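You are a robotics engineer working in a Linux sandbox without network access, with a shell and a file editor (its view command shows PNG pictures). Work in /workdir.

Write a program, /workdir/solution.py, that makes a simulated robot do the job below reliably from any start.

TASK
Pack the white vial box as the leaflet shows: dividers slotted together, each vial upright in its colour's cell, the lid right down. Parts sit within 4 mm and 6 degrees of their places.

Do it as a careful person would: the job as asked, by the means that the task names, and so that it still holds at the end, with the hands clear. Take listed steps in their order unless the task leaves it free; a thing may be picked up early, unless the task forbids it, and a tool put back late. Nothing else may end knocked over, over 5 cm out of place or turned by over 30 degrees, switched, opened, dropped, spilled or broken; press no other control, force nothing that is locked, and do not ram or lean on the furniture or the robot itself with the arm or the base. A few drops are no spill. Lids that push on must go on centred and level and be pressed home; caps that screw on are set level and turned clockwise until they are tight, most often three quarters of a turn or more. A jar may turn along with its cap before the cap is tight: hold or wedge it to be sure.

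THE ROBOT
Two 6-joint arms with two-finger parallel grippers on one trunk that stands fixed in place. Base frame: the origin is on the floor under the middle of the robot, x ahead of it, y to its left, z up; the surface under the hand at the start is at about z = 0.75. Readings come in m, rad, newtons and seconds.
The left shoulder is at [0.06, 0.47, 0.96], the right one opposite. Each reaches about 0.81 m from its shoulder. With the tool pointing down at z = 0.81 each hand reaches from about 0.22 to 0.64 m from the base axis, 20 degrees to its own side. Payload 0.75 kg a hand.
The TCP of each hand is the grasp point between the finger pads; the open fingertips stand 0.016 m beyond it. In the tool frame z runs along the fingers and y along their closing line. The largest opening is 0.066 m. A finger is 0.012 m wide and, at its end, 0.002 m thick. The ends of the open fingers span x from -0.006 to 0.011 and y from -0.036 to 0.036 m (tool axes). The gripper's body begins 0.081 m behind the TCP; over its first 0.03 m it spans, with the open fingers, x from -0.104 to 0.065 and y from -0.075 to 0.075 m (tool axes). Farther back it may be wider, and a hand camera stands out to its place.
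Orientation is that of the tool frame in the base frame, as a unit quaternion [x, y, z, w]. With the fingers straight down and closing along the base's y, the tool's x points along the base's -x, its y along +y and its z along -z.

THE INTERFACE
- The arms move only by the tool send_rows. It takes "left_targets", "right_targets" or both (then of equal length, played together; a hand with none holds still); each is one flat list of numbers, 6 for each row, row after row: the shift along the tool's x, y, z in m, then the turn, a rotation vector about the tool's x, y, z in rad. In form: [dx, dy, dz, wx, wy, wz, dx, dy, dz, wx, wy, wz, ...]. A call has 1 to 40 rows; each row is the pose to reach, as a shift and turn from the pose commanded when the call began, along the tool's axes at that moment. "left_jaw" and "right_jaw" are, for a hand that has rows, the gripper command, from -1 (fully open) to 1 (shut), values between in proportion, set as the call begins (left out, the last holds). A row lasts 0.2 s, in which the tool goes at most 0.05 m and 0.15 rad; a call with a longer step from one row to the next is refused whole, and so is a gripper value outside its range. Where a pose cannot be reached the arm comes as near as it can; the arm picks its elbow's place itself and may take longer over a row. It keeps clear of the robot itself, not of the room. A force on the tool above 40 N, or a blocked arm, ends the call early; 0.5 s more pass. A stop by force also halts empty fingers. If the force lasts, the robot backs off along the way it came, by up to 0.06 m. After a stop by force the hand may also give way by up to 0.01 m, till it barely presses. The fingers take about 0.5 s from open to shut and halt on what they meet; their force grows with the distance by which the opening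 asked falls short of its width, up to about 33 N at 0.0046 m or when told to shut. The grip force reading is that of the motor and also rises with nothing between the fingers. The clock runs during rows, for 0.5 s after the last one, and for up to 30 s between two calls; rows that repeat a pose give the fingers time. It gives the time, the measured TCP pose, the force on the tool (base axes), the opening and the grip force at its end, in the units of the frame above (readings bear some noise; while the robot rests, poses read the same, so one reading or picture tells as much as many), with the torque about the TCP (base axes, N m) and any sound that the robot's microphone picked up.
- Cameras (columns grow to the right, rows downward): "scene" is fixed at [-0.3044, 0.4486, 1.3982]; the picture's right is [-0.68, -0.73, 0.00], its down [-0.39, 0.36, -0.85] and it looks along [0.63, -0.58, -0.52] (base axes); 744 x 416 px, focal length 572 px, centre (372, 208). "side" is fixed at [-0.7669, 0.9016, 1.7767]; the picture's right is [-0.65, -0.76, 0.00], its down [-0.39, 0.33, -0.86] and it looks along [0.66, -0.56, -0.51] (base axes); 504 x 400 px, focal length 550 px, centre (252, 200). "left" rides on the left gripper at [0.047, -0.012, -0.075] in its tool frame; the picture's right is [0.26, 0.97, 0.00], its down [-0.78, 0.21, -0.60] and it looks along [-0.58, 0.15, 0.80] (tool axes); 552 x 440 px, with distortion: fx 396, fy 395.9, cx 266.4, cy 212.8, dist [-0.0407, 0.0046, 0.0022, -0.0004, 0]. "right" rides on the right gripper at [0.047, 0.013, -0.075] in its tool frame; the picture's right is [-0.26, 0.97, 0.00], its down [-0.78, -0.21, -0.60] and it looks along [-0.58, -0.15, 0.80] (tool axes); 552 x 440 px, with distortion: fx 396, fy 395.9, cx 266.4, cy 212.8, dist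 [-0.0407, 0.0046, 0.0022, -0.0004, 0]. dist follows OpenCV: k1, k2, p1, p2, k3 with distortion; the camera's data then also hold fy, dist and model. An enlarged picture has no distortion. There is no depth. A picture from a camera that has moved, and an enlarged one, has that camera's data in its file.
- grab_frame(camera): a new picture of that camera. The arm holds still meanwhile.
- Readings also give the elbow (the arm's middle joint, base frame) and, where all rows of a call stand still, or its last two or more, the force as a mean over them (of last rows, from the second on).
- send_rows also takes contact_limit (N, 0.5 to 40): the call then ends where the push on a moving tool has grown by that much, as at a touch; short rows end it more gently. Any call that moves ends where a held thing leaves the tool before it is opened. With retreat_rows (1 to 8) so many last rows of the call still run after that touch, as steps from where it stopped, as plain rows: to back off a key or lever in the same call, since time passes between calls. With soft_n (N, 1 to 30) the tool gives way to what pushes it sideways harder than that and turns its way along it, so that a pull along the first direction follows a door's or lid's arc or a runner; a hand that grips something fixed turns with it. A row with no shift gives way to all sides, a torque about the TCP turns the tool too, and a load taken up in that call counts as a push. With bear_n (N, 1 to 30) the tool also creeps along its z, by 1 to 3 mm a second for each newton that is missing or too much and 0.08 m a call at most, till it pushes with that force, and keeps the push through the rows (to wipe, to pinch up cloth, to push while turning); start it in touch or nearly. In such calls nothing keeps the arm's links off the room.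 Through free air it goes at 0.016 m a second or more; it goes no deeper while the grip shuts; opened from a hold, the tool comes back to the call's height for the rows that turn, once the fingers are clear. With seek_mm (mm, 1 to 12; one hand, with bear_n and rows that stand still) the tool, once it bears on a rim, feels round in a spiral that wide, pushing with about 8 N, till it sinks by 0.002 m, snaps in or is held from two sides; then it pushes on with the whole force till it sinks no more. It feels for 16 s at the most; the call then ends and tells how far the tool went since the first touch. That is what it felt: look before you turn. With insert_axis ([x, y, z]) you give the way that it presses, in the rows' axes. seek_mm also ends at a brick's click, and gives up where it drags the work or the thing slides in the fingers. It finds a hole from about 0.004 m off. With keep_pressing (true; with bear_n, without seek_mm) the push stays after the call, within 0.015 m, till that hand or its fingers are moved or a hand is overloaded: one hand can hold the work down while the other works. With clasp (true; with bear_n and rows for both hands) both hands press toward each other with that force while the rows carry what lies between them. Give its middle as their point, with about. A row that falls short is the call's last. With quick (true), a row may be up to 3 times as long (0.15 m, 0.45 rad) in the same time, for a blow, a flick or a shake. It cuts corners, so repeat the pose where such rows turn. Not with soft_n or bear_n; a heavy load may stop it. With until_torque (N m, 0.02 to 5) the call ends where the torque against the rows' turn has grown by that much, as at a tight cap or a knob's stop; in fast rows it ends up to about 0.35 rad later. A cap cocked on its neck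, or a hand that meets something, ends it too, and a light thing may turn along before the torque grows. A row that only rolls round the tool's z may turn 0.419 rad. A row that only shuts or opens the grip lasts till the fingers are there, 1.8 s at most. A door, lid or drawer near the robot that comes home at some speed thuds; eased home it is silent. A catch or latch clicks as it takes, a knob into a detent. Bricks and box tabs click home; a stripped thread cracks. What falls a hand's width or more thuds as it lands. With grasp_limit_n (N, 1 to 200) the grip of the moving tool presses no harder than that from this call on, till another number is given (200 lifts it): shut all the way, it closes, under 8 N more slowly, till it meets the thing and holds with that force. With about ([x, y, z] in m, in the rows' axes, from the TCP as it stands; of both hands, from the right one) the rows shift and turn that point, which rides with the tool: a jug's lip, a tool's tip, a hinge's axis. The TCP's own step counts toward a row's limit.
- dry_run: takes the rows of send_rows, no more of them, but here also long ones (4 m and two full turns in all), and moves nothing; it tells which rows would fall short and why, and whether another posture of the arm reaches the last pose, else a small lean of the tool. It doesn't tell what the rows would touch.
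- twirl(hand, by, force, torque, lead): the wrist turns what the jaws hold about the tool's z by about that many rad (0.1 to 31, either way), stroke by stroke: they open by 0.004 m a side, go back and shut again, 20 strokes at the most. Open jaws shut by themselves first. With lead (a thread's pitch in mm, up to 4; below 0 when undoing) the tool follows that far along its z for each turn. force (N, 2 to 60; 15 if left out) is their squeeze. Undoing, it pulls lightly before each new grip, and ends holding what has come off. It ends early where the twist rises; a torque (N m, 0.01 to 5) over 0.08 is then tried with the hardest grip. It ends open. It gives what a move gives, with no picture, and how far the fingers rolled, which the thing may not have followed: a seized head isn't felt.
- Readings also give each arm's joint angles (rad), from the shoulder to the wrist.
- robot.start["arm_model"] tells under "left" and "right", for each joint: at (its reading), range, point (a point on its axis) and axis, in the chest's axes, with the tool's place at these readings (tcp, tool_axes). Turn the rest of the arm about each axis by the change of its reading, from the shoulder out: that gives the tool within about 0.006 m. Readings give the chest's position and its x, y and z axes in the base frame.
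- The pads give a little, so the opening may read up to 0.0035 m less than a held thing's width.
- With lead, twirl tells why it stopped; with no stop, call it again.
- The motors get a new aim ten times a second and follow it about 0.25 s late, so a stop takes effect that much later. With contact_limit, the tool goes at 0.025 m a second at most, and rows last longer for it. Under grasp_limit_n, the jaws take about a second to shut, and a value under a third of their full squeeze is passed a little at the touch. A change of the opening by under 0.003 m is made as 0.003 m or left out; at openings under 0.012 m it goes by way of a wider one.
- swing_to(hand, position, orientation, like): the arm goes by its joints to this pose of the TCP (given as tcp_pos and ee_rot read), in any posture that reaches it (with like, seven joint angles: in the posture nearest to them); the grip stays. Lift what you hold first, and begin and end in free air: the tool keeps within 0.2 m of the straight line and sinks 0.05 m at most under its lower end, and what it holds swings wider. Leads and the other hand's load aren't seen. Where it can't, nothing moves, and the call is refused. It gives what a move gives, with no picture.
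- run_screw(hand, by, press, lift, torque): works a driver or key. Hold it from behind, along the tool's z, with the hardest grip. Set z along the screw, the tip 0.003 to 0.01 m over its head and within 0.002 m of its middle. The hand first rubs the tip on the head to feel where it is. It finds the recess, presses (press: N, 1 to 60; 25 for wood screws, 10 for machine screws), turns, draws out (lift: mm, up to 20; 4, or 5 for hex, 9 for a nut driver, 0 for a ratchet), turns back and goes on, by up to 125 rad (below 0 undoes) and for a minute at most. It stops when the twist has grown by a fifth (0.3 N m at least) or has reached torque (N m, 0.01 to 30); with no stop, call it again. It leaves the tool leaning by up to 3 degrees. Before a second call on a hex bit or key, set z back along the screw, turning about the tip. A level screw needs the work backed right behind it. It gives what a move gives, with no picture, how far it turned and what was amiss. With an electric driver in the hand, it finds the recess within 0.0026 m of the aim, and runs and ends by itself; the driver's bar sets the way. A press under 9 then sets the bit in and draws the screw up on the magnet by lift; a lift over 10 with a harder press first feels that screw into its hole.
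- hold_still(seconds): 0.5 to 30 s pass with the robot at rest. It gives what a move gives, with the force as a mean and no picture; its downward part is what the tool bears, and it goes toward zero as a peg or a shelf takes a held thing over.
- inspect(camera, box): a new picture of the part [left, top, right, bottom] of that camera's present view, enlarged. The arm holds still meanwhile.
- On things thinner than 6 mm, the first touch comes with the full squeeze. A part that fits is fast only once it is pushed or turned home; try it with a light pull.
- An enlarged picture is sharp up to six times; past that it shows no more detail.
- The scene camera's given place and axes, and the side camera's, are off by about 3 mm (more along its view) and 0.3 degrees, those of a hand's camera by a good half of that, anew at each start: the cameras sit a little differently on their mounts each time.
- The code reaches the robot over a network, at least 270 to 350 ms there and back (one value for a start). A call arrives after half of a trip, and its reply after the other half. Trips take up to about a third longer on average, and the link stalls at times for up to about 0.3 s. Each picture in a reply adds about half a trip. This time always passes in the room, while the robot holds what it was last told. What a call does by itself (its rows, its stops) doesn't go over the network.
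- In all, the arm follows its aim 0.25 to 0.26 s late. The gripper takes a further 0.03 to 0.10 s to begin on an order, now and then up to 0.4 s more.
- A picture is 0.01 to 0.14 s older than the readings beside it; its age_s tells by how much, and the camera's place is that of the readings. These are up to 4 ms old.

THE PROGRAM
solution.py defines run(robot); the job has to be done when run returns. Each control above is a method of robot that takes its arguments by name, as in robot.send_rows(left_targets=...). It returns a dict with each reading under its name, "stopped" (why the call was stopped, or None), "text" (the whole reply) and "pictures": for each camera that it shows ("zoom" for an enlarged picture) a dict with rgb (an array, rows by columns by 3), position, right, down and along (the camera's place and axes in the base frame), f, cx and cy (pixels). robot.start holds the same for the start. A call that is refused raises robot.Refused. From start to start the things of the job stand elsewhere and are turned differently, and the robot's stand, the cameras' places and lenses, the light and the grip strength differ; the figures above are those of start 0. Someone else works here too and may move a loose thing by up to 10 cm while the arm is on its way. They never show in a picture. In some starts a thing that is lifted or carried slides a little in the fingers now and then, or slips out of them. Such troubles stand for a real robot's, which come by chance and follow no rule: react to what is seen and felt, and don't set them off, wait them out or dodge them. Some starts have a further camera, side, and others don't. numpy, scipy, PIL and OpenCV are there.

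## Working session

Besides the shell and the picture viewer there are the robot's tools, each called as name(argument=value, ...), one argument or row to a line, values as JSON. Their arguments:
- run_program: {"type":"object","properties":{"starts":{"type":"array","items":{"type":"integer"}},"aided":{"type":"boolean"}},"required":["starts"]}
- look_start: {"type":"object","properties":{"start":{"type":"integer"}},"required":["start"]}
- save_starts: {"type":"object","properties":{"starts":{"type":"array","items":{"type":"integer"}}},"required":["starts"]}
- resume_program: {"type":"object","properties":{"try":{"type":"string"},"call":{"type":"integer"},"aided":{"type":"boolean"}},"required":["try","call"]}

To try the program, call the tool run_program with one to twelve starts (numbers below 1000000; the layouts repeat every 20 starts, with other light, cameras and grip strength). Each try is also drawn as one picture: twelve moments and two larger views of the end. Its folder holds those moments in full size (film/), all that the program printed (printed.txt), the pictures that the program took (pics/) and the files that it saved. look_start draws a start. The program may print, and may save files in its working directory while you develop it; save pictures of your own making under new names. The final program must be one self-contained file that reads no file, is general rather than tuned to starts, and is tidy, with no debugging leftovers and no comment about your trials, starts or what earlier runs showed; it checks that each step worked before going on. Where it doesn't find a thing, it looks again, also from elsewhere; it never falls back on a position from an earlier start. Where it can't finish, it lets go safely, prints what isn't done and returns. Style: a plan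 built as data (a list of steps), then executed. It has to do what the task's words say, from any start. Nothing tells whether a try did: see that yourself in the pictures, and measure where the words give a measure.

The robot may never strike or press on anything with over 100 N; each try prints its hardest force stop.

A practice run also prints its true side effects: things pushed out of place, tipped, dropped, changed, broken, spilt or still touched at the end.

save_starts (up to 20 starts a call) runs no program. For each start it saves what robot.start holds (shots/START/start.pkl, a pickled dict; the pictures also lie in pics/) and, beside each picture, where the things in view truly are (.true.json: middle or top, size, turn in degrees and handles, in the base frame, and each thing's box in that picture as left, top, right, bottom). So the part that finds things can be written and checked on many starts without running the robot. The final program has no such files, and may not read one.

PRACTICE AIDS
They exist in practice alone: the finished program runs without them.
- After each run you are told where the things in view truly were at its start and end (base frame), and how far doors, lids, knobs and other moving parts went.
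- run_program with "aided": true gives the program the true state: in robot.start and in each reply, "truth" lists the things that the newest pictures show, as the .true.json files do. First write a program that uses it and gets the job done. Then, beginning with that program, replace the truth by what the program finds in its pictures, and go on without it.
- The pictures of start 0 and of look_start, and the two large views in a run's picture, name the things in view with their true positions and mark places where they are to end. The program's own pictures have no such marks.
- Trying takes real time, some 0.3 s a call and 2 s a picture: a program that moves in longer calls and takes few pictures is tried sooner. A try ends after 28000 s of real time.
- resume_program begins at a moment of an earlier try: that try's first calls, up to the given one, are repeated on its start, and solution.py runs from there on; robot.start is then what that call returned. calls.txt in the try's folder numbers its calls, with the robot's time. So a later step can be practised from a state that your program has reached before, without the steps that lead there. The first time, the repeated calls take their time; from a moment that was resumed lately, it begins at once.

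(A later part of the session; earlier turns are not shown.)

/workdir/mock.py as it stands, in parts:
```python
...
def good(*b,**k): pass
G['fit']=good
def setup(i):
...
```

```bash
cd /workdir && cat src/60_handling.py
```

```text
# ---------------------------------------------------------------- taking things and putting them down

NO_TURN, HALF_TURNS, DIAGONALS, ANY_TURNS = ([turn(z=yaw * DEG) for yaw in yaws]
                                             for yaws in ((0,), (0, 180), range(45, 360, 90), range(0, 360, 20)))
TIPS, PADS = np.array([(Hand.PAD, 0, Hand.TIP), (Hand.PAD, 0, 10)]) * MM
HELD_FLAT, HELD_ROUND = spread((1, 0.25), 1, (0.5, 3), 0.4), spread((1.5, 0.6), 1.5, (0.7, 3), 0)


def pinch(x, z, tilt=0):
    """The tool's pose on a thing with the fingertips at x and z (mm), leaning about the closing line (degrees)."""
    return shift(x * MM, 0, z * MM) @ turn(y=tilt * DEG) @ DOWN @ shift(*-TIPS)


@dataclasses.dataclass
class Grip:
    """How a kind of thing is held. Lengths are in mm."""

    tools: list          # the tool's poses on it, the best one first
    turns: list          # turns about its axis that leave it the same
    depth: float         # how far the fingers reach down its sides
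    width: float
    opening: float
    within: float        # how well the open fingers have to be centred
    force: float
    play: np.ndarray     # how far it may shift and turn between the pads


TILTS = (0, 12, -12, 24, -24)
GRIPS = {LONG: Grip([pinch(-40.5, 39)], HALF_TURNS, 11, 2.1, 14, 1.5, 200, HELD_FLAT),
         SHORT: Grip([pinch(-13.5, 39)], HALF_TURNS, 11, 2.1, 14, 1.5, 200, HELD_FLAT),
         VIAL: Grip([pinch(0, 68.5, tilt) for tilt in TILTS], ANY_TURNS, 9.5, 20.5, 36, 1.2, 200, HELD_ROUND),
         LYING: Grip([way @ pinch(0, 5, tilt) for tilt in TILTS for way in HALF_TURNS], NO_TURN,
                     17, 22.4, 40, 2, 200, HELD_FLAT),
         LID: Grip([pinch(0, 35, tilt) for tilt in TILTS], HALF_TURNS, 16, 61.8, 66, 0.7, 15, HELD_FLAT),
         BOX: Grip([way @ pinch(x, 41, tilt) for tilt in TILTS for x in (0, 30, -30) for way in HALF_TURNS], NO_TURN,
                   15, 56.2, 66, 1.5, 10, HELD_FLAT)}
ASLANT = turn(z=np.pi) @ pinch(-3, 7.5, -45)    # on a lying vial, from its cap's end


def overhead(place):
    """The pose straight above a thing's place at which it passes over the others."""
    return shift(z=OVERHEAD - place[2, 3]) @ place


def holds(arm, body):
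    return -4 < arm.gap / MM - GRIPS[body.shape].width < 2.5


class Handler(Bench):

    # looking closely

    def picture(self, arm, bodies):
        """A picture of what the hand leaves free of the bodies."""
        eye = (arm.place @ arm.mount)[:3, 3]
        points = np.concatenate([body.outline(eye) for body in bodies])
        return arm.look(points[~hidden(points, eye, arm.hand, 2 * MM)], 20)

    def fit_load(self, view):
        """Finds how the load sits in the fingers; where it has slid far, by a wider search."""
        for body in self.on(view.arm.hand):
            doubt = pivoted(GRIPS[body.shape].play, apply(inv(body.place), PADS))
            guesses = [Body(body.shape, body.place, body.parent) for _ in range(2)]
            for guess, width in zip(guesses, (1, 2.5)):
                fit([view], {guess: doubt * width}, tries=100)
            body.place = guesses[int(evidence(guesses[1]) > evidence(guesses[0]) + 0.05)].place

    def observe(self, arm, body, doubts, seen=()):
        """Fits a thing and the hand's load to a close picture; if need be, to a wide one and a close one again."""
        before = {other: other.place for other in doubts}
        for close in (True, False, True):
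            view = self.picture(arm, [body, *self.on(arm.hand)]) if close else arm.look()
            self.fit_load(view)
            fit([view], {other: doubt * (1 if close or other.parent else 2.5) for other, doubt in doubts.items()},
                seen, self.around(body))
            if close and evidence(body) > 0.33 and (body.shape not in (BOX, LID) or weakest(body) > 0.3):
                return
            while before:
                other, other.place = before.popitem()
        self.miss(body)

    def sight_box(self, arm):
        self.box.place = levelled(self.box.place)
        doubts = {card: spread(0.3, 0.4, 0.5, 2 if card.shape is SHORT else 0.2)
                  for card in self.dividers if card.parent is self.box}
        self.observe(arm, self.box, {self.box: spread(2.5, 1, 0.3, 2), **doubts})

    def sight_vial(self, arm, vial):
        view = arm.look(vial.corners(), 45)
        top = apply(vial.world(), UP * VIAL.HEIGHT * MM)
        found = [point for colour, point in caps(view, top[2])
                 if colour == vial.colour and np.linalg.norm(point - top) < 15 * MM]
        if not found:
            self.miss(vial)
        vial.place = vial.place @ shift(*(found[0] - top) @ vial.world()[:3, :3])
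        fit([view], {vial: spread(1.5, 1, 0.7)}, hiding=self.around(vial))

    def sight(self, arm, body):
        """Finds the exact place of a thing under the hand."""
        if body is self.box:
            self.sight_box(arm)
        elif body.shape is VIAL:
            self.sight_vial(arm, body)
        elif body.parent is self.holder:
            self.holder.place = levelled(self.holder.place)
            doubts = {self.holder: spread(3, 1, 0.3, 1.5), body: spread((2, 0.3), 0.2, (1, 0.2), 0.4)}
            self.observe(arm, body, doubts, self.on(self.holder))
        else:
            self.observe(arm, body, {body: LYING_DOUBT if body.shape is LYING else spread(3, 2, 2, 2)})

    def in_sight(self, arm, goal, body):
        """How many stretches of edge along its x and along its y the box, or a thing in it, would show from a pose."""
        eye, hand = (goal @ arm.mount)[:3, 3], Body(arm.hand.shape if self.load(arm) else hand_shape(arm.OPEN), goal)
        points, along, _ = body.shape.outline(apply(inv(body.world()), eye))
        points, loads = apply(body.world(), points), [Body(load.shape, load.place, hand) for load in self.on(arm.hand)]
        free = (np.abs(arm.pixels(points, goal) - arm.size / 2) < arm.size / 2 - 8).all(1)
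        for other in (hand, *loads, *self.on(self.box), self.box):
            free[free] = ~hidden(points[free], eye, other, -0.1 * MM if other is body else 1.5 * MM)
        return (np.abs(along[free, :2]) > 1e-4).sum(0)

    def blindness(self, arm, goal):
        """The cost, like an effort, of how little the camera would see of the box from a pose."""
        return 15 / (self.in_sight(arm, goal, self.box).min() + 5)

    # choosing how

    def easiest(self, arm, body, place=None, turns=None, tools=None):
        """The least effort with which an arm holds a thing at a place and above it; the turn and tool pose for that."""
        grip, place = GRIPS[body.shape], body.world() if place is None else place
        turns, tools = turns or grip.turns, tools or ([inv(body.place)] if body.parent is arm.hand else grip.tools)
        hand = hand_shape(grip.opening * MM)
        others = np.concatenate([other.outline() for other in self.things()
                                 if body not in chain(other) and not self.carrier(other)])
        others = others[np.linalg.norm(others - place[:3, 3], axis=1) < 0.25]
        best = np.inf, turns[0], tools[0]
        for tool in tools:
            aside = np.linalg.norm(apply(tool, TIPS)[:2] - apply(tools[0], TIPS)[:2])
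            cost = 1.8 * np.sqrt(lean(inv(tools[0]) @ tool)) + 5 * aside
            for way in turns if cost < best[0] else ():
                goal = place @ way @ tool
                room = hand.distance(apply(inv(goal), others)) / MM
                cramp = (TRUNK - apply(goal, hand.vertices)[:, ::2]).min(1).max() / MM
                effort = cost + 0.12 * (max(6 - room, 0) + max(cramp, 0)) if room > -2.5 else np.inf
                if effort < best[0]:
                    effort += arm.effort(overhead(place @ way) @ tool, goal)
                    best = min(best, (effort, way, tool), key=lambda option: option[0])
        return best

    def work_area(self):
        """The least and greatest x between the trunk or the bench's front edge and the clutter at its back."""
        return max(0.205, self.stand.place[0, 3] - 0.195), self.stand.place[0, 3] + 0.1

    def free_points(self, least):
        """The points of the table that have that much room about them, and how much each has."""
        points, (near, far) = grid_points(shift(0.34, 0, TABLE), 12 * MM, 85).reshape(-1, 3), self.work_area()
        points = points[(points[:, 0] > near + least / 2) & (points[:, 0] < far - least / 2)]
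        room = np.min([clearance(points, body) for body in self.on(None)], axis=0)
        return points[room > least], room[room > least]

    def has_room(self, shape, place):
        """Whether a thing at a place would lie within the work area and clear of the others."""
        points = apply(place, shape.outline()[0])
        return (points[:, 0].min() > self.work_area()[0]
                and all(clearance(points, body).min() > 10 * MM for body in self.on(None)))

    # moving things

    def descend(self, arm, goals, point):
        """Glides through the goals; tells how far it stays above the last, or above one where it is held up."""
        for goal in goals:
            short = -arm.glide(goal, point)[2]
            if short > 3.5 * MM and not arm.held_up(goal, point):
                short = -arm.glide(goal, point)[2]
            if short > 3.5 * MM:
                break
        return short + goal[2, 3] - goals[-1][2, 3]

    def hover(self, arm, body, tools=None):
        """Brings the open hand over a thing and looks at it; tells the tool's pose for taking it."""
        effort, way, tool = self.easiest(arm, body, tools=tools)
        if effort == np.inf:
            self.miss(body, f"is out of the {arm.side} hand's reach")
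        body.place = body.place @ way
        goal = body.world() @ tool
        self.travel(arm, goal @ shift(z=(OVERHEAD - apply(goal, TIPS)[2]) / goal[2, 2]), arm.OPEN)
        self.sight(arm, body)
        return tool

    def grasp(self, arm, body, tools=None):
        grip, tool = GRIPS[body.shape], self.hover(arm, body, tools)
        above, halfway, goal = (body.world() @ shift(z=height * MM) @ tool
                                for height in (grip.depth + 3, grip.depth / 2, 0))
        arm.settle(above, TIPS, grip.within * MM, gap=grip.opening * MM)
        if self.descend(arm, [halfway, goal], TIPS) > 3.5 * MM:
            raise Trouble(f"the fingers came down on {body} or on something beside it")
        arm.grip(0, grip.force)
        if not holds(arm, body):
            raise Trouble(f"the fingers missed {body}")
        offset = to_step(inv(body.world()) @ arm.place @ inv(tool)) * (1, 0, 1, 0, 1, 0)
        body.home = body.parent, body.place
        body.parent, body.place = arm.hand, inv(from_step(offset) @ tool)
        if body.home[0] is self.holder:
            self.holder.place = body.world() @ inv(body.home[1])

    def pick(self, arm, body, tools=None):
        self.grasp(arm, body, tools)
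        arm.move(shift(z=25 * MM) @ arm.place, pace=0.006)
        self.rise(arm)
        self.check_hold(arm)

    def check_hold(self, arm):
        if not holds(arm, self.load(arm)):
            raise Trouble(f"{self.load(arm)} has slipped out of the fingers")

    def bring(self, arm, seat, turns, offsets):
        """Carries the load over its seat in the box and looks at both; tells that seat, turned the easiest way."""
        body, options = self.load(arm), []
        for way in turns:
            effort = self.easiest(arm, body, self.box.place @ seat, [way])[0]
            for offset in offsets if effort < np.inf else ():
                goal = offset @ overhead(self.box.place @ seat @ way) @ inv(body.place)
                if arm.effort(goal) < effort + 1:
                    options.append((effort + self.blindness(arm, goal), way, goal))
        if not options:
            raise Trouble("the box is out of reach")
        _, way, goal = min(options, key=lambda option: option[0])
        self.travel(arm, goal)
        self.check_hold(arm)
        self.sight_box(arm)
        return seat @ way

    def put(self, arm, place, parent=None):
        """Carries the load to a place outside the box, lowers it until it stands and lets go."""
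        body = self.load(arm)
        self.travel(arm, overhead(place) @ inv(body.place))
        self.check_hold(arm)
        self.fit_load(self.picture(arm, [body]))
        for aside in (0, 0.7, -0.7, 1.4, -1.4) if parent else (0,):
            goal, foot = place @ shift(y=aside * MM) @ inv(body.place), body.place[:3, 3]
            arm.settle(shift(z=17 * MM) @ goal, foot, (0.6 if parent else 2.5) * MM)
            if self.descend(arm, [shift(z=height * MM) @ goal for height in (9, 3, -1)], foot) < 5 * MM:
                self.release(arm, parent)
                body.place = body.home[1] if parent else levelled(body.place, place[2, 3])
                return
        raise Trouble(f"{body} came down on something")

    def release(self, arm, parent=None):
        body = self.load(arm)
        self.check_hold(arm)
        body.attach(parent)
        arm.grip(min((GRIPS[body.shape].width + 11) * MM, arm.OPEN))
        arm.move(shift(z=(GRIPS[body.shape].depth + 12) * MM) @ arm.place, pace=0.006)
        self.rise(arm)

    def put_aside(self, arm):
        """Frees a hand: a divider goes back between its rails, anything else on the table."""
        body = self.load(arm)
        if body in self.dividers:
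            self.put(arm, self.holder.place @ body.home[1], self.holder)
        elif body:
            self.put_within_reach(arm)

    def put_within_reach(self, arm):
        """Stands the load on the bare table, where the right hand can take it from above."""
        body = self.load(arm)
        points, room = self.free_points(body.shape.span[1, 1] + 13 * MM)
        own, right = (np.linalg.norm((points - one.shoulder)[:, :2], axis=1) for one in (arm, self.right))
        cost = (np.maximum(0.05 - room, 0) + np.maximum(own - 0.52, 0) + 2 * np.maximum(right - 0.52, 0)
                + 0.05 * np.linalg.norm(points - (0.28, -0.05, TABLE), axis=1)
                + 0.04 * arm.whim * arm.dice.random(len(points)))

        def spots():
            for k in np.argsort(cost)[:150]:
                if turns := [way for way in ANY_TURNS if self.has_room(body.shape, shift(*points[k]) @ way)]:
                    effort, way, _ = self.easiest(arm, body, shift(*points[k]), turns)
                    yield -effort - 20 * (cost[k] - cost.min()), shift(*points[k]) @ way
        spot = best_of(spots(), -np.inf, -1.2)
        if spot is None:
            raise Trouble(f"there is no free place for {body}")
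        self.put(arm, spot)

    def free_hands(self):
        """Brings the hands up, and notes what they have lost."""
        for arm in self.arms:
            body = self.load(arm)
            if body and not holds(arm, body):
                body.parent, body.place = body.home if body in self.dividers else (None, levelled(body.world()))
                self.astray.append(body)
            if not self.load(arm) and arm.gap < arm.OPEN - 3 * MM:
                arm.grip(min(arm.gap + 8 * MM, arm.OPEN))
            self.rise(arm)
```

```bash
cd /workdir && sed -i "s/^G\['fit'\]=good$/G['fit']=good; G['evidence']=lambda *a:1/" mock.py && (for l in "5 6" "11 19" "0 12" "3 17"; do python3 mock.py $l & done; wait) 2>&1 | tail -20; cat build.py; grep -c . solution.py; grep -n "SEED" solution.py | head
```

```text
0 46s 450 box [-6. -6.]  r0 r0 r0 r0 l0>r0 l0>r0 l0>r0 l0>r0 r0 l0>r0 l0>r0 l0>r0 eye [  0. -60. 220.] lean 20 [11, 11, 24] box [218  19] r0  {} 
3 46s 460 box [-50. -32.] r0 r0 r0 r0 r0 l0>r0 l0>r0 r0 l0>r0 r12>r0 l0>r0 l0>r0 l0>r0 eye [  0. -60. 220.] lean 20 [24, 11, 11] box [215  19] r0  {} 
5 47s 445 box [-8. -3.]  r0 r0 r0 r0 r12>r0 l0>r0 r0 l0>r0 r0 l0>r0 l0>r0 r24>r0 eye [  0. -60. 220.] lean 20 [24, 11, 11] box [218  19] r24>r0  {} 
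11 53s 505 box [-180.  -41.] r24 r0 r0 r0 r0 l0>r0 l0>r0 l0>r0 l0>r0 l0>r0 l0>r0 l0>r0 l0>r0 eye [  0. -60. 220.] lean 20 [24, 11, 11] box [215  19] r24>r0  {('lid', 'the blue vial'): np.float64(-3.1)} 
12 48s 463 box [-59. -42.] r0 r0 r0 r0 r0 l0>r0 l0>r0 l0>r0 l0>r0 r0 l0>r0 l0>r0 l0>r0 eye [  0. -60. 220.] lean 20 [24, 11, 11] box [218  19] r0  {} 
17 53s 484 box [-58. -53.] r0 r0 r0 r0 r0 l0>r0 l0>r0 l0>r0 l0>r0 l0>r0 l0>r0 l0>r0 l0>r0 eye [  0. -60. 220.] lean 20 [11, 11, 24] box [218  19] r0  {} 
6 53s 501 box [-17. -15.] r0 r0 r0 r0 r0 l0>r0 l0>r0 l0>r0 l0>r0 l0>r0 r12>r0 l0>r0 l0>r0 eye [  0. -60. 220.] lean 20 [24, 11, 11] box [215  19] r24>r0  {} 
19 59s 491 box [-8. -4.]  r0 r0 r0 r0 l0>r0 l0>r0 l0>r0 l0>r0 r0>r45>r0 l0>r0 l0>r0 l0>r0 eye [  0. -60. 220.] lean 20 [24, 11, 11] box [218  19] r0>(see 15)  {} 
import glob,sys
s=''.join(open(f).read() for f in sorted(glob.glob('/workdir/src/*.py')))
for extra in sys.argv[1:]: s+='\n\n'+open(extra).read()
open('/workdir/solution.py','w').write(s)
1690
```

run_program(
  starts=[71,79,60,61,62,64,68,69,70,73,74,75],
)

```text
start 71: the program ran to its end; ended at 1492 s after 905 calls; force stops 0; side effects: none; picture: runs/039_start71/film.png
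truly, at the start (base frame, m): white vial box middle [0.471, -0.011, 0.778], turned -96.0 degrees; long card divider middle [0.414, -0.227, 0.78], turned -98.0 degrees; short card divider middle [0.357, -0.172, 0.78], turned -98.0 degrees; short card divider middle [0.347, -0.237, 0.78], turned -98.0 degrees; short card divider middle [0.338, -0.302, 0.78], turned -98.0 degrees; white box lid middle [0.547, -0.18, 0.779], turned 35.0 degrees; red sealed vial middle [0.472, 0.265, 0.793], turned -90.0 degrees; red sealed vial middle [0.408, 0.215, 0.793], turned -90.0 degrees; yellow sealed vial middle [0.408, 0.315, 0.793], turned -90.0 degrees; yellow sealed vial middle [0.472, 0.165, 0.793], turned -90.0 degrees; green sealed vial middle [0.436, 0.124, 0.789], turned -113.0 degrees; green sealed vial middle [0.475, 0.44, 0.789], turned 3.0 degrees; blue sealed vial middle [0.472, 0.215, 0.793], turned -90.0 degrees; blue sealed vial middle [0.408, 0.265, 0.793], turned -90.0 degrees; divider holder middle [0.421, -0.248, 0.759], turned -98.0 degrees; vial stand middle [0.44, 0.24, 0.761], turned -90.0 degrees
truly, at the end (base frame, m): white vial box middle [0.283, -0.046, 0.778], turned -95.0 degrees; long card divider middle [0.283, -0.046, 0.778], turned 85.0 degrees; short card divider middle [0.283, -0.046, 0.778], turned -5.0 degrees; short card divider middle [0.281, -0.072, 0.778], turned -5.0 degrees; short card divider middle [0.285, -0.019, 0.778], turned -4.0 degrees; white box lid middle [0.283, -0.046, 0.809], turned 86.0 degrees; red sealed vial middle [0.272, -0.005, 0.792], turned 161.0 degrees; red sealed vial middle [0.299, -0.007, 0.792], turned -176.0 degrees; yellow sealed vial middle [0.297, -0.034, 0.792], turned -16.0 degrees; yellow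 sealed vial middle [0.27, -0.032, 0.792], turned -119.0 degrees; green sealed vial middle [0.294, -0.06, 0.792], turned -144.0 degrees; green sealed vial middle [0.268, -0.058, 0.792], turned -45.0 degrees; blue sealed vial middle [0.265, -0.084, 0.792], turned -25.0 degrees; blue sealed vial middle [0.293, -0.088, 0.792], turned -139.0 degrees; divider holder middle [0.419, -0.248, 0.759], turned -98.0 degrees; vial stand middle [0.438, 0.241, 0.761], turned -90.0 degrees
short divider 2: the divider sticks 22 mm above its place
The box is packed.

start 79: the program ran to its end; ended at 1283 s after 767 calls; force stops 0; side effects: none; picture: runs/039_start79/film.png
truly, at the start (base frame, m): white vial box middle [0.375, -0.097, 0.778], turned -80.0 degrees; long card divider middle [0.308, -0.313, 0.78], turned -95.0 degrees; short card divider middle [0.247, -0.261, 0.78], turned -95.0 degrees; short card divider middle [0.241, -0.327, 0.78], turned -95.0 degrees; short card divider middle [0.235, -0.392, 0.78], turned -95.0 degrees; white box lid middle [0.426, -0.298, 0.78], turned 97.0 degrees; red sealed vial middle [0.372, 0.165, 0.793], turned -90.0 degrees; red sealed vial middle [0.308, 0.115, 0.793], turned -90.0 degrees; yellow sealed vial middle [0.308, 0.215, 0.793], turned -90.0 degrees; yellow sealed vial middle [0.372, 0.065, 0.793], turned -90.0 degrees; green sealed vial middle [0.301, -0.094, 0.761], turned 98.0 degrees; green sealed vial middle [0.345, 0.252, 0.789], turned -84.0 degrees; blue sealed vial middle [0.372, 0.115, 0.793], turned -90.0 degrees; blue sealed vial middle [0.308, 0.165, 0.793], turned -90.0 degrees; vial stand middle [0.34, 0.14, 0.761], turned -90.0 degrees; vial box leaflet middle [0.588, 0.14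, 0.883], turned -85.0 degrees
truly, at the end (base frame, m): white vial box middle [0.367, -0.099, 0.778], turned -80.0 degrees; long card divider middle [0.367, -0.099, 0.778], turned -80.0 degrees; short card divider middle [0.366, -0.099, 0.778], turned 10.0 degrees; short card divider middle [0.362, -0.073, 0.778], turned 10.0 degrees; short card divider middle [0.371, -0.126, 0.778], turned 10.0 degrees; white box lid middle [0.367, -0.098, 0.809], turned 100.0 degrees; red sealed vial middle [0.346, -0.062, 0.792], turned -105.0 degrees; red sealed vial middle [0.372, -0.058, 0.792], turned -145.0 degrees; yellow sealed vial middle [0.378, -0.084, 0.792], turned -105.0 degrees; yellow sealed vial middle [0.351, -0.088, 0.792], turned -144.0 degrees; green sealed vial middle [0.382, -0.111, 0.792], turned 111.0 degrees; green sealed vial middle [0.355, -0.115, 0.792], turned -139.0 degrees; blue sealed vial middle [0.36, -0.142, 0.792], turned -125.0 degrees; blue sealed vial middle [0.387, -0.136, 0.792], turned -125.0 degrees; divider holder middle [0.316, -0.334, 0.759], turned -95.0 degrees; vial stand middle [0.339, 0.141, 0.761], turned -90.0 degrees
green vial 1: the green vial is not where it was
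The box is packed.

start 60: the program ran to its end; ended at 1048 s after 652 calls; force stops 0; side effects: none; picture: runs/039_start60/film.png
truly, at the start (base frame, m): white vial box middle [0.365, -0.104, 0.778], turned -65.0 degrees; long card divider middle [0.303, -0.325, 0.78], turned -87.0 degrees; short card divider middle [0.236, -0.282, 0.78], turned -87.0 degrees; short card divider middle [0.239, -0.348, 0.78], turned -87.0 degrees; short card divider middle [0.242, -0.414, 0.78], turned -87.0 degrees; white box lid middle [0.405, -0.317, 0.78], turned -83.0 degrees; red sealed vial middle [0.372, 0.165, 0.793], turned -90.0 degrees; red sealed vial middle [0.308, 0.115, 0.793], turned -90.0 degrees; yellow sealed vial middle [0.308, 0.215, 0.793], turned -90.0 degrees; yellow sealed vial middle [0.372, 0.065, 0.793], turned -90.0 degrees; green sealed vial middle [0.216, -0.127, 0.789], turned -88.0 degrees; green sealed vial middle [0.372, 0.215, 0.793], turned -90.0 degrees; blue sealed vial middle [0.372, 0.115, 0.793], turned -90.0 degrees; blue sealed vial middle [0.308, 0.165, 0.793], turned -90.0 degrees; vial stand middle [0.34, 0.14, 0.761], turned -90.0 degrees; divider holder middle [0.314, -0.344, 0.759], turned -87.0 degrees
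truly, at the end (base frame, m): white vial box middle [0.358, -0.111, 0.778], turned -65.0 degrees; long card divider middle [0.358, -0.112, 0.778], turned -65.0 degrees; short card divider middle [0.347, -0.087, 0.778], turned -155.0 degrees; short card divider middle [0.37, -0.136, 0.778], turned -155.0 degrees; short card divider middle [0.358, -0.111, 0.778], turned 25.0 degrees; white box lid middle [0.359, -0.111, 0.809], turned -65.0 degrees; red sealed vial middle [0.329, -0.08, 0.792], turned -131.0 degrees; red sealed vial middle [0.354, -0.07, 0.792], turned -171.0 degrees; yellow sealed vial middle [0.365, -0.093, 0.792], turned -130.0 degrees; yellow sealed vial middle [0.341, -0.105, 0.792], turned -151.0 degrees; green sealed vial middle [0.376, -0.118, 0.792], turned -109.0 degrees; green sealed vial middle [0.352, -0.13, 0.792], turned -130.0 degrees; blue sealed vial middle [0.364, -0.153, 0.792], turned -61.0 degrees; blue sealed vial middle [0.388, -0.143, 0.792], turned -130.0 degrees; divider holder middle [0.313, -0.344, 0.759], turned -87.0 degrees; vial stand middle [0.339, 0.141, 0.761], turned -90.0 degrees
The box is packed.

start 61: the program ran to its end; ended at 1076 s after 655 calls; force stops 0; side effects: none; picture: runs/039_start61/film.png
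truly, at the start (base frame, m): white vial box middle [0.419, -0.129, 0.778], turned -78.0 degrees; long card divider middle [0.365, -0.325, 0.78], turned -69.0 degrees; short card divider middle [0.288, -0.305, 0.78], turned -69.0 degrees; short card divider middle [0.311, -0.367, 0.78], turned -69.0 degrees; short card divider middle [0.335, -0.429, 0.78], turned -69.0 degrees; white box lid middle [0.473, -0.29, 0.78], turned -18.0 degrees; red sealed vial middle [0.422, 0.165, 0.793], turned -90.0 degrees; red sealed vial middle [0.358, 0.115, 0.793], turned -90.0 degrees; yellow sealed vial middle [0.358, 0.215, 0.793], turned -90.0 degrees; yellow sealed vial middle [0.422, 0.065, 0.793], turned -90.0 degrees; green sealed vial middle [0.322, -0.125, 0.789], turned -166.0 degrees; green sealed vial middle [0.422, 0.215, 0.793], turned -90.0 degrees; blue sealed vial middle [0.422, 0.115, 0.793], turned -90.0 degrees; blue sealed vial middle [0.358, 0.165, 0.793], turned -90.0 degrees; vial stand middle [0.39, 0.14, 0.761], turned -90.0 degrees; divider holder middle [0.382, -0.341, 0.759], turned -69.0 degrees
truly, at the end (base frame, m): white vial box middle [0.411, -0.133, 0.778], turned -77.0 degrees; long card divider middle [0.411, -0.133, 0.778], turned -77.0 degrees; white box lid middle [0.412, -0.132, 0.809], turned 103.0 degrees; red sealed vial middle [0.389, -0.096, 0.792], turned -170.0 degrees; red sealed vial middle [0.416, -0.089, 0.792], turned -112.0 degrees; yellow sealed vial middle [0.422, -0.116, 0.792], turned -123.0 degrees; yellow sealed vial middle [0.396, -0.123, 0.792], turned -162.0 degrees; green sealed vial middle [0.427, -0.142, 0.792], turned -88.0 degrees; green sealed vial middle [0.402, -0.148, 0.792], turned -107.0 degrees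; blue sealed vial middle [0.407, -0.175, 0.792], turned -139.0 degrees; blue sealed vial middle [0.433, -0.169, 0.792], turned -43.0 degrees; divider holder middle [0.38, -0.341, 0.759], turned -70.0 degrees; headspace cap middle [0.605, -0.31, 0.821], turned -90.0 degrees; vial stand middle [0.389, 0.141, 0.761], turned -90.0 degrees; headspace cap middle [0.613, -0.362, 0.821], turned -90.0 degrees; headspace vial middle [0.605, -0.31, 0.787], turned -90.0 degrees
The box is packed.

start 62: the program ran to its end; ended at 1021 s after 620 calls; force stops 0; side effects: none; picture: runs/039_start62/film.png
truly, at the start (base frame, m): white vial box middle [0.371, -0.168, 0.778], turned -75.0 degrees; long card divider middle [0.322, -0.368, 0.78], turned -93.0 degrees; short card divider middle [0.26, -0.319, 0.78], turned -93.0 degrees; short card divider middle [0.257, -0.385, 0.78], turned -93.0 degrees; short card divider middle [0.254, -0.451, 0.78], turned -93.0 degrees; white box lid middle [0.431, -0.38, 0.78], turned -105.0 degrees; red sealed vial middle [0.372, 0.115, 0.793], turned -90.0 degrees; red sealed vial middle [0.308, 0.065, 0.793], turned -90.0 degrees; yellow sealed vial middle [0.308, 0.165, 0.793], turned -90.0 degrees; yellow sealed vial middle [0.355, -0.023, 0.789], turned 152.0 degrees; green sealed vial middle [0.216, -0.067, 0.789], turned 136.0 degrees; green sealed vial middle [0.372, 0.165, 0.793], turned -90.0 degrees; blue sealed vial middle [0.372, 0.065, 0.793], turned -90.0 degrees; blue sealed vial middle [0.308, 0.115, 0.793], turned -90.0 degrees; vial stand middle [0.34, 0.09, 0.761], turned -90.0 degrees; vial box leaflet middle [0.574, 0.085, 0.883], turned -99.0 degrees
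truly, at the end (base frame, m): white vial box middle [0.368, -0.173, 0.778], turned -75.0 degrees; long card divider middle [0.368, -0.174, 0.778], turned -75.0 degrees; short card divider middle [0.361, -0.148, 0.778], turned 15.0 degrees; white box lid middle [0.368, -0.174, 0.809], turned -75.0 degrees; red sealed vial middle [0.37, -0.132, 0.792], turned -111.0 degrees; red sealed vial middle [0.344, -0.139, 0.792], turned 180.0 degrees; yellow sealed vial middle [0.351, -0.166, 0.792], turned -161.0 degrees; yellow sealed vial middle [0.377, -0.159, 0.792], turned -179.0 degrees; green sealed vial middle [0.385, -0.185, 0.792], turned 106.0 degrees; green sealed vial middle [0.358, -0.192, 0.792], turned -143.0 degrees; blue sealed vial middle [0.393, -0.21, 0.792], turned -160.0 degrees; blue sealed vial middle [0.367, -0.217, 0.792], turned -50.0 degrees; divider holder middle [0.332, -0.389, 0.759], turned -93.0 degrees; headspace cap middle [0.555, -0.36, 0.821], turned -90.0 degrees; headspace cap middle [0.563, -0.412, 0.821], turned -90.0 degrees; headspace vial middle [0.555, -0.36, 0.787], turned -90.0 degrees
The box is packed.

start 64: the program ran to its end; ended at 1233 s after 756 calls; force stops 0; side effects: none; picture: runs/039_start64/film.png
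truly, at the start (base frame, m): white vial box middle [0.367, -0.06, 0.778], turned -107.0 degrees; long card divider middle [0.322, -0.275, 0.78], turned -84.0 degrees; short card divider middle [0.253, -0.235, 0.78], turned -84.0 degrees; short card divider middle [0.259, -0.301, 0.78], turned -84.0 degrees; short card divider middle [0.266, -0.367, 0.78], turned -84.0 degrees; white box lid middle [0.422, -0.276, 0.78], turned -106.0 degrees; red sealed vial middle [0.372, 0.215, 0.793], turned -90.0 degrees; red sealed vial middle [0.308, 0.165, 0.793], turned -90.0 degrees; yellow sealed vial middle [0.308, 0.265, 0.793], turned -90.0 degrees; yellow sealed vial middle [0.306, 0.04, 0.789], turned 103.0 degrees; green sealed vial middle [0.308, 0.115, 0.793], turned -90.0 degrees; green sealed vial middle [0.35, 0.366, 0.789], turned -157.0 degrees; blue sealed vial middle [0.372, 0.165, 0.793], turned -90.0 degrees; blue sealed vial middle [0.308, 0.215, 0.793], turned -90.0 degrees; vial stand middle [0.34, 0.19, 0.761], turned -90.0 degrees; divider holder middle [0.334, -0.294, 0.759], turned -84.0 degrees
truly, at the end (base frame, m): white vial box middle [0.355, -0.088, 0.778], turned -108.0 degrees; long card divider middle [0.355, -0.088, 0.778], turned -108.0 degrees; short card divider middle [0.347, -0.114, 0.778], turned -19.0 degrees; short card divider middle [0.355, -0.089, 0.778], turned -20.0 degrees; short card divider middle [0.363, -0.063, 0.778], turned -16.0 degrees; white box lid middle [0.356, -0.088, 0.809], turned 72.0 degrees; red sealed vial middle [0.38, -0.054, 0.792], turned -171.0 degrees; red sealed vial middle [0.353, -0.047, 0.792], turned -171.0 degrees; yellow sealed vial middle [0.347, -0.071, 0.792], turned -154.0 degrees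; yellow sealed vial middle [0.372, -0.08, 0.792], turned 1.0 degrees; green sealed vial middle [0.338, -0.096, 0.792], turned -23.0 degrees; green sealed vial middle [0.364, -0.106, 0.792], turned 164.0 degrees; blue sealed vial middle [0.355, -0.131, 0.792], turned -122.0 degrees; blue sealed vial middle [0.329, -0.123, 0.792], turned -123.0 degrees; divider holder middle [0.334, -0.294, 0.759], turned -84.0 degrees; vial stand middle [0.339, 0.191, 0.761], turned -90.0 degrees
The box is packed.

start 68: the program ran to its end; ended at 1000 s after 621 calls; force stops 0; side effects: none; picture: runs/039_start68/film.png
truly, at the start (base frame, m): white vial box middle [0.423, -0.21, 0.778], turned -91.0 degrees; long card divider middle [0.354, -0.421, 0.78], turned -114.0 degrees; short card divider middle [0.312, -0.353, 0.78], turned -114.0 degrees; short card divider middle [0.286, -0.414, 0.78], turned -114.0 degrees; short card divider middle [0.259, -0.474, 0.78], turned -114.0 degrees; white box lid middle [0.445, -0.481, 0.78], turned 57.0 degrees; red sealed vial middle [0.422, 0.065, 0.793], turned -90.0 degrees; red sealed vial middle [0.358, 0.015, 0.793], turned -90.0 degrees; yellow sealed vial middle [0.358, 0.115, 0.793], turned -90.0 degrees; yellow sealed vial middle [0.415, -0.096, 0.789], turned 68.0 degrees; green sealed vial middle [0.358, -0.035, 0.793], turned -90.0 degrees; green sealed vial middle [0.422, 0.115, 0.793], turned -90.0 degrees; blue sealed vial middle [0.422, 0.015, 0.793], turned -90.0 degrees; blue sealed vial middle [0.358, 0.065, 0.793], turned -90.0 degrees; vial stand middle [0.39, 0.04, 0.761], turned -90.0 degrees; vial box leaflet middle [0.629, 0.013, 0.883], turned -102.0 degrees
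truly, at the end (base frame, m): white vial box middle [0.414, -0.214, 0.778], turned -92.0 degrees; long card divider middle [0.414, -0.214, 0.778], turned -92.0 degrees; short card divider middle [0.414, -0.214, 0.778], turned 178.0 degrees; short card divider middle [0.413, -0.241, 0.778], turned -2.0 degrees; short card divider middle [0.415, -0.187, 0.778], turned -2.0 degrees; white box lid middle [0.414, -0.214, 0.809], turned 88.0 degrees; red sealed vial middle [0.401, -0.172, 0.792], turned -156.0 degrees; red sealed vial middle [0.427, -0.174, 0.792], turned -16.0 degrees; yellow sealed vial middle [0.401, -0.2, 0.792], turned -156.0 degrees; yellow sealed vial middle [0.427, -0.201, 0.792], turned 2.0 degrees; green sealed vial middle [0.427, -0.228, 0.792], turned -76.0 degrees; green sealed vial middle [0.399, -0.227, 0.792], turned -136.0 degrees; blue sealed vial middle [0.399, -0.255, 0.792], turned 94.0 degrees; blue sealed vial middle [0.426, -0.255, 0.792], turned 25.0 degrees; divider holder middle [0.354, -0.444, 0.759], turned -113.0 degrees; headspace cap middle [0.605, -0.41, 0.821], turned -90.0 degrees
The box is packed.

start 69: the program ran to its end; ended at 1166 s after 737 calls; force stops 0; side effects: none; picture: runs/039_start69/film.png
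truly, at the start (base frame, m): white vial box middle [0.372, -0.082, 0.778], turned -112.0 degrees; long card divider middle [0.327, -0.271, 0.78], turned -88.0 degrees; short card divider middle [0.261, -0.227, 0.78], turned -88.0 degrees; short card divider middle [0.263, -0.293, 0.78], turned -88.0 degrees; short card divider middle [0.264, -0.359, 0.78], turned -88.0 degrees; white box lid middle [0.461, -0.264, 0.779], turned 118.0 degrees; red sealed vial middle [0.372, 0.215, 0.793], turned -90.0 degrees; red sealed vial middle [0.308, 0.165, 0.793], turned -90.0 degrees; yellow sealed vial middle [0.308, 0.265, 0.793], turned -90.0 degrees; yellow sealed vial middle [0.372, 0.115, 0.793], turned -90.0 degrees; green sealed vial middle [0.222, 0.002, 0.789], turned 88.0 degrees; green sealed vial middle [0.372, 0.265, 0.793], turned -90.0 degrees; blue sealed vial middle [0.372, 0.165, 0.793], turned -90.0 degrees; blue sealed vial middle [0.308, 0.215, 0.793], turned -90.0 degrees; vial stand middle [0.34, 0.19, 0.761], turned -90.0 degrees; vial box leaflet middle [0.608, 0.222, 0.883], turned -99.0 degrees
truly, at the end (base frame, m): white vial box middle [0.345, -0.094, 0.778], turned -112.0 degrees; long card divider middle [0.346, -0.094, 0.778], turned -112.0 degrees; short card divider middle [0.346, -0.094, 0.778], turned -22.0 degrees; short card divider middle [0.335, -0.119, 0.778], turned -21.0 degrees; short card divider middle [0.355, -0.069, 0.778], turned -23.0 degrees; white box lid middle [0.345, -0.093, 0.809], turned 68.0 degrees; red sealed vial middle [0.372, -0.062, 0.792], turned 161.0 degrees; red sealed vial middle [0.348, -0.052, 0.792], turned 92.0 degrees; yellow sealed vial middle [0.338, -0.076, 0.792], turned -87.0 degrees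; yellow sealed vial middle [0.363, -0.088, 0.792], turned -176.0 degrees; green sealed vial middle [0.354, -0.111, 0.792], turned 69.0 degrees; green sealed vial middle [0.328, -0.101, 0.792], turned -147.0 degrees; blue sealed vial middle [0.342, -0.136, 0.792], turned -142.0 degrees; blue sealed vial middle [0.319, -0.127, 0.792], turned -128.0 degrees; divider holder middle [0.338, -0.291, 0.759], turned -88.0 degrees; vial stand middle [0.339, 0.191, 0.761], turned -90.0 degrees
The box is packed.

start 70: the program ran to its end; ended at 1162 s after 705 calls; force stops 0; side effects: none; picture: runs/039_start70/film.png
truly, at the start (base frame, m): white vial box middle [0.368, 0.0, 0.778], turned -108.0 degrees; long card divider middle [0.336, -0.219, 0.78], turned -85.0 degrees; short card divider middle [0.267, -0.18, 0.78], turned -85.0 degrees; short card divider middle [0.274, -0.245, 0.78], turned -85.0 degrees; short card divider middle [0.28, -0.311, 0.78], turned -85.0 degrees; white box lid middle [0.464, -0.231, 0.78], turned 33.0 degrees; red sealed vial middle [0.372, 0.265, 0.793], turned -90.0 degrees; red sealed vial middle [0.308, 0.215, 0.793], turned -90.0 degrees; yellow sealed vial middle [0.308, 0.315, 0.793], turned -90.0 degrees; yellow sealed vial middle [0.372, 0.165, 0.793], turned -90.0 degrees; green sealed vial middle [0.279, 0.109, 0.789], turned -152.0 degrees; green sealed vial middle [0.369, 0.354, 0.789], turned 104.0 degrees; blue sealed vial middle [0.372, 0.215, 0.793], turned -90.0 degrees; blue sealed vial middle [0.308, 0.265, 0.793], turned -90.0 degrees; vial stand middle [0.34, 0.24, 0.761], turned -90.0 degrees; vial box leaflet middle [0.599, 0.244, 0.883], turned -100.0 degrees
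truly, at the end (base frame, m): white vial box middle [0.29, -0.05, 0.778], turned -108.0 degrees; long card divider middle [0.29, -0.051, 0.778], turned -109.0 degrees; short card divider middle [0.29, -0.051, 0.778], turned -17.0 degrees; short card divider middle [0.281, -0.076, 0.778], turned -23.0 degrees; short card divider middle [0.298, -0.025, 0.778], turned -18.0 degrees; white box lid middle [0.29, -0.051, 0.809], turned 72.0 degrees; red sealed vial middle [0.289, -0.008, 0.792], turned -104.0 degrees; red sealed vial middle [0.315, -0.015, 0.792], turned -174.0 degrees; yellow sealed vial middle [0.28, -0.034, 0.792], turned -122.0 degrees; yellow sealed vial middle [0.307, -0.043, 0.792], turned -104.0 degrees; green sealed vial middle [0.298, -0.067, 0.792], turned -161.0 degrees; green sealed vial middle [0.272, -0.058, 0.792], turned 70.0 degrees; blue sealed vial middle [0.263, -0.084, 0.792], turned -154.0 degrees; blue sealed vial middle [0.289, -0.092, 0.792], turned 145.0 degrees; vial stand middle [0.339, 0.241, 0.761], turned -90.0 degrees; divider holder middle [0.347, -0.239, 0.759], turned -84.0 degrees
The box is packed.

start 73: the program ran to its end; ended at 1072 s after 667 calls; force stops 0; side effects: none; picture: runs/039_start73/film.png
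truly, at the start (base frame, m): white vial box middle [0.416, -0.093, 0.778], turned -84.0 degrees; long card divider middle [0.365, -0.322, 0.78], turned -84.0 degrees; short card divider middle [0.296, -0.283, 0.78], turned -84.0 degrees; short card divider middle [0.303, -0.348, 0.78], turned -84.0 degrees; short card divider middle [0.31, -0.414, 0.78], turned -84.0 degrees; white box lid middle [0.505, -0.373, 0.779], turned 118.0 degrees; red sealed vial middle [0.422, 0.165, 0.793], turned -90.0 degrees; red sealed vial middle [0.358, 0.115, 0.793], turned -90.0 degrees; yellow sealed vial middle [0.358, 0.215, 0.793], turned -90.0 degrees; yellow sealed vial middle [0.422, 0.065, 0.793], turned -90.0 degrees; green sealed vial middle [0.317, -0.092, 0.789], turned 111.0 degrees; green sealed vial middle [0.422, 0.215, 0.793], turned -90.0 degrees; blue sealed vial middle [0.422, 0.115, 0.793], turned -90.0 degrees; blue sealed vial middle [0.358, 0.165, 0.793], turned -90.0 degrees; vial stand middle [0.39, 0.14, 0.761], turned -90.0 degrees; vial box leaflet middle [0.613, 0.178, 0.883], turned -91.0 degrees
truly, at the end (base frame, m): white vial box middle [0.377, -0.117, 0.778], turned -84.0 degrees; long card divider middle [0.377, -0.117, 0.778], turned -84.0 degrees; short card divider middle [0.376, -0.117, 0.778], turned -174.0 degrees; short card divider middle [0.38, -0.144, 0.778], turned 7.0 degrees; short card divider middle [0.374, -0.09, 0.778], turned 5.0 degrees; white box lid middle [0.377, -0.117, 0.809], turned 96.0 degrees; red sealed vial middle [0.358, -0.079, 0.792], turned -127.0 degrees; red sealed vial middle [0.386, -0.077, 0.792], turned -169.0 degrees; yellow sealed vial middle [0.388, -0.103, 0.792], turned -129.0 degrees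; yellow sealed vial middle [0.362, -0.105, 0.792], turned -148.0 degrees; green sealed vial middle [0.391, -0.13, 0.792], turned 113.0 degrees; green sealed vial middle [0.365, -0.133, 0.792], turned -148.0 degrees; blue sealed vial middle [0.368, -0.159, 0.792], turned -38.0 degrees; blue sealed vial middle [0.395, -0.157, 0.792], turned -126.0 degrees; divider holder middle [0.376, -0.341, 0.759], turned -84.0 degrees; vial stand middle [0.389, 0.141, 0.761], turned -90.0 degrees
The box is packed.

start 74: the program ran to its end; ended at 1063 s after 670 calls; force stops 0; side effects: none; picture: runs/039_start74/film.png
truly, at the start (base frame, m): white vial box middle [0.37, -0.1, 0.778], turned -90.0 degrees; long card divider middle [0.313, -0.325, 0.78], turned -90.0 degrees; short card divider middle [0.248, -0.278, 0.78], turned -90.0 degrees; short card divider middle [0.248, -0.344, 0.78], turned -90.0 degrees; short card divider middle [0.248, -0.41, 0.78], turned -90.0 degrees; white box lid middle [0.449, -0.349, 0.78], turned 143.0 degrees; red sealed vial middle [0.372, 0.165, 0.793], turned -90.0 degrees; red sealed vial middle [0.308, 0.115, 0.793], turned -90.0 degrees; yellow sealed vial middle [0.308, 0.215, 0.793], turned -90.0 degrees; yellow sealed vial middle [0.372, 0.065, 0.793], turned -90.0 degrees; green sealed vial middle [0.295, -0.105, 0.789], turned -141.0 degrees; green sealed vial middle [0.354, 0.254, 0.789], turned -146.0 degrees; blue sealed vial middle [0.372, 0.115, 0.793], turned -90.0 degrees; blue sealed vial middle [0.308, 0.165, 0.793], turned -90.0 degrees; vial stand middle [0.34, 0.14, 0.761], turned -90.0 degrees; headspace cap middle [0.555, -0.31, 0.821], turned -90.0 degrees
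truly, at the end (base frame, m): white vial box middle [0.363, -0.104, 0.778], turned -91.0 degrees; long card divider middle [0.363, -0.105, 0.778], turned -91.0 degrees; short card divider middle [0.362, -0.105, 0.778], turned -2.0 degrees; short card divider middle [0.362, -0.132, 0.778], turned -2.0 degrees; white box lid middle [0.363, -0.105, 0.809], turned 89.0 degrees; red sealed vial middle [0.378, -0.064, 0.792], turned -177.0 degrees; red sealed vial middle [0.351, -0.064, 0.792], turned -97.0 degrees; yellow sealed vial middle [0.377, -0.092, 0.792], turned -117.0 degrees; yellow sealed vial middle [0.35, -0.091, 0.792], turned -157.0 degrees; green sealed vial middle [0.375, -0.119, 0.792], turned -148.0 degrees; green sealed vial middle [0.348, -0.118, 0.792], turned 147.0 degrees; blue sealed vial middle [0.376, -0.147, 0.792], turned -137.0 degrees; blue sealed vial middle [0.349, -0.145, 0.792], turned -47.0 degrees; divider holder middle [0.322, -0.345, 0.759], turned -90.0 degrees; vial stand middle [0.339, 0.142, 0.761], turned -90.0 degrees; headspace cap middle [0.555, -0.31, 0.821], turned -90.0 degrees
The box is packed.

start 75: the program ran to its end; ended at 1109 s after 686 calls; force stops 0; side effects: none; picture: runs/039_start75/film.png
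truly, at the start (base frame, m): white vial box middle [0.367, -0.175, 0.778], turned -66.0 degrees; long card divider middle [0.318, -0.361, 0.78], turned -94.0 degrees; short card divider middle [0.257, -0.311, 0.78], turned -94.0 degrees; short card divider middle [0.252, -0.377, 0.78], turned -94.0 degrees; short card divider middle [0.248, -0.443, 0.78], turned -94.0 degrees; white box lid middle [0.431, -0.346, 0.78], turned 48.0 degrees; red sealed vial middle [0.372, 0.115, 0.793], turned -90.0 degrees; red sealed vial middle [0.308, 0.065, 0.793], turned -90.0 degrees; yellow sealed vial middle [0.308, 0.165, 0.793], turned -90.0 degrees; yellow sealed vial middle [0.372, 0.015, 0.793], turned -90.0 degrees; green sealed vial middle [0.308, 0.015, 0.793], turned -90.0 degrees; green sealed vial middle [0.372, 0.165, 0.793], turned -90.0 degrees; blue sealed vial middle [0.372, 0.065, 0.793], turned -90.0 degrees; blue sealed vial middle [0.308, 0.115, 0.793], turned -90.0 degrees; vial stand middle [0.34, 0.09, 0.761], turned -90.0 degrees; divider holder middle [0.327, -0.382, 0.759], turned -94.0 degrees
truly, at the end (base frame, m): white vial box middle [0.361, -0.181, 0.778], turned -65.0 degrees; long card divider middle [0.361, -0.181, 0.778], turned -65.0 degrees; short card divider middle [0.35, -0.157, 0.778], turned -155.0 degrees; short card divider middle [0.361, -0.181, 0.778], turned -155.0 degrees; short card divider middle [0.373, -0.205, 0.778], turned 25.0 degrees; white box lid middle [0.361, -0.181, 0.809], turned 115.0 degrees; red sealed vial middle [0.356, -0.139, 0.792], turned 172.0 degrees; red sealed vial middle [0.332, -0.15, 0.792], turned -126.0 degrees; yellow sealed vial middle [0.369, -0.163, 0.792], turned -129.0 degrees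; yellow sealed vial middle [0.344, -0.174, 0.792], turned -110.0 degrees; green sealed vial middle [0.379, -0.187, 0.792], turned -94.0 degrees; green sealed vial middle [0.355, -0.2, 0.792], turned -150.0 degrees; blue sealed vial middle [0.367, -0.224, 0.792], turned -60.0 degrees; blue sealed vial middle [0.391, -0.212, 0.792], turned -150.0 degrees; divider holder middle [0.327, -0.382, 0.759], turned -94.0 degrees; headspace cap middle [0.555, -0.36, 0.821], turned -90.0 degrees
The box is packed.
```

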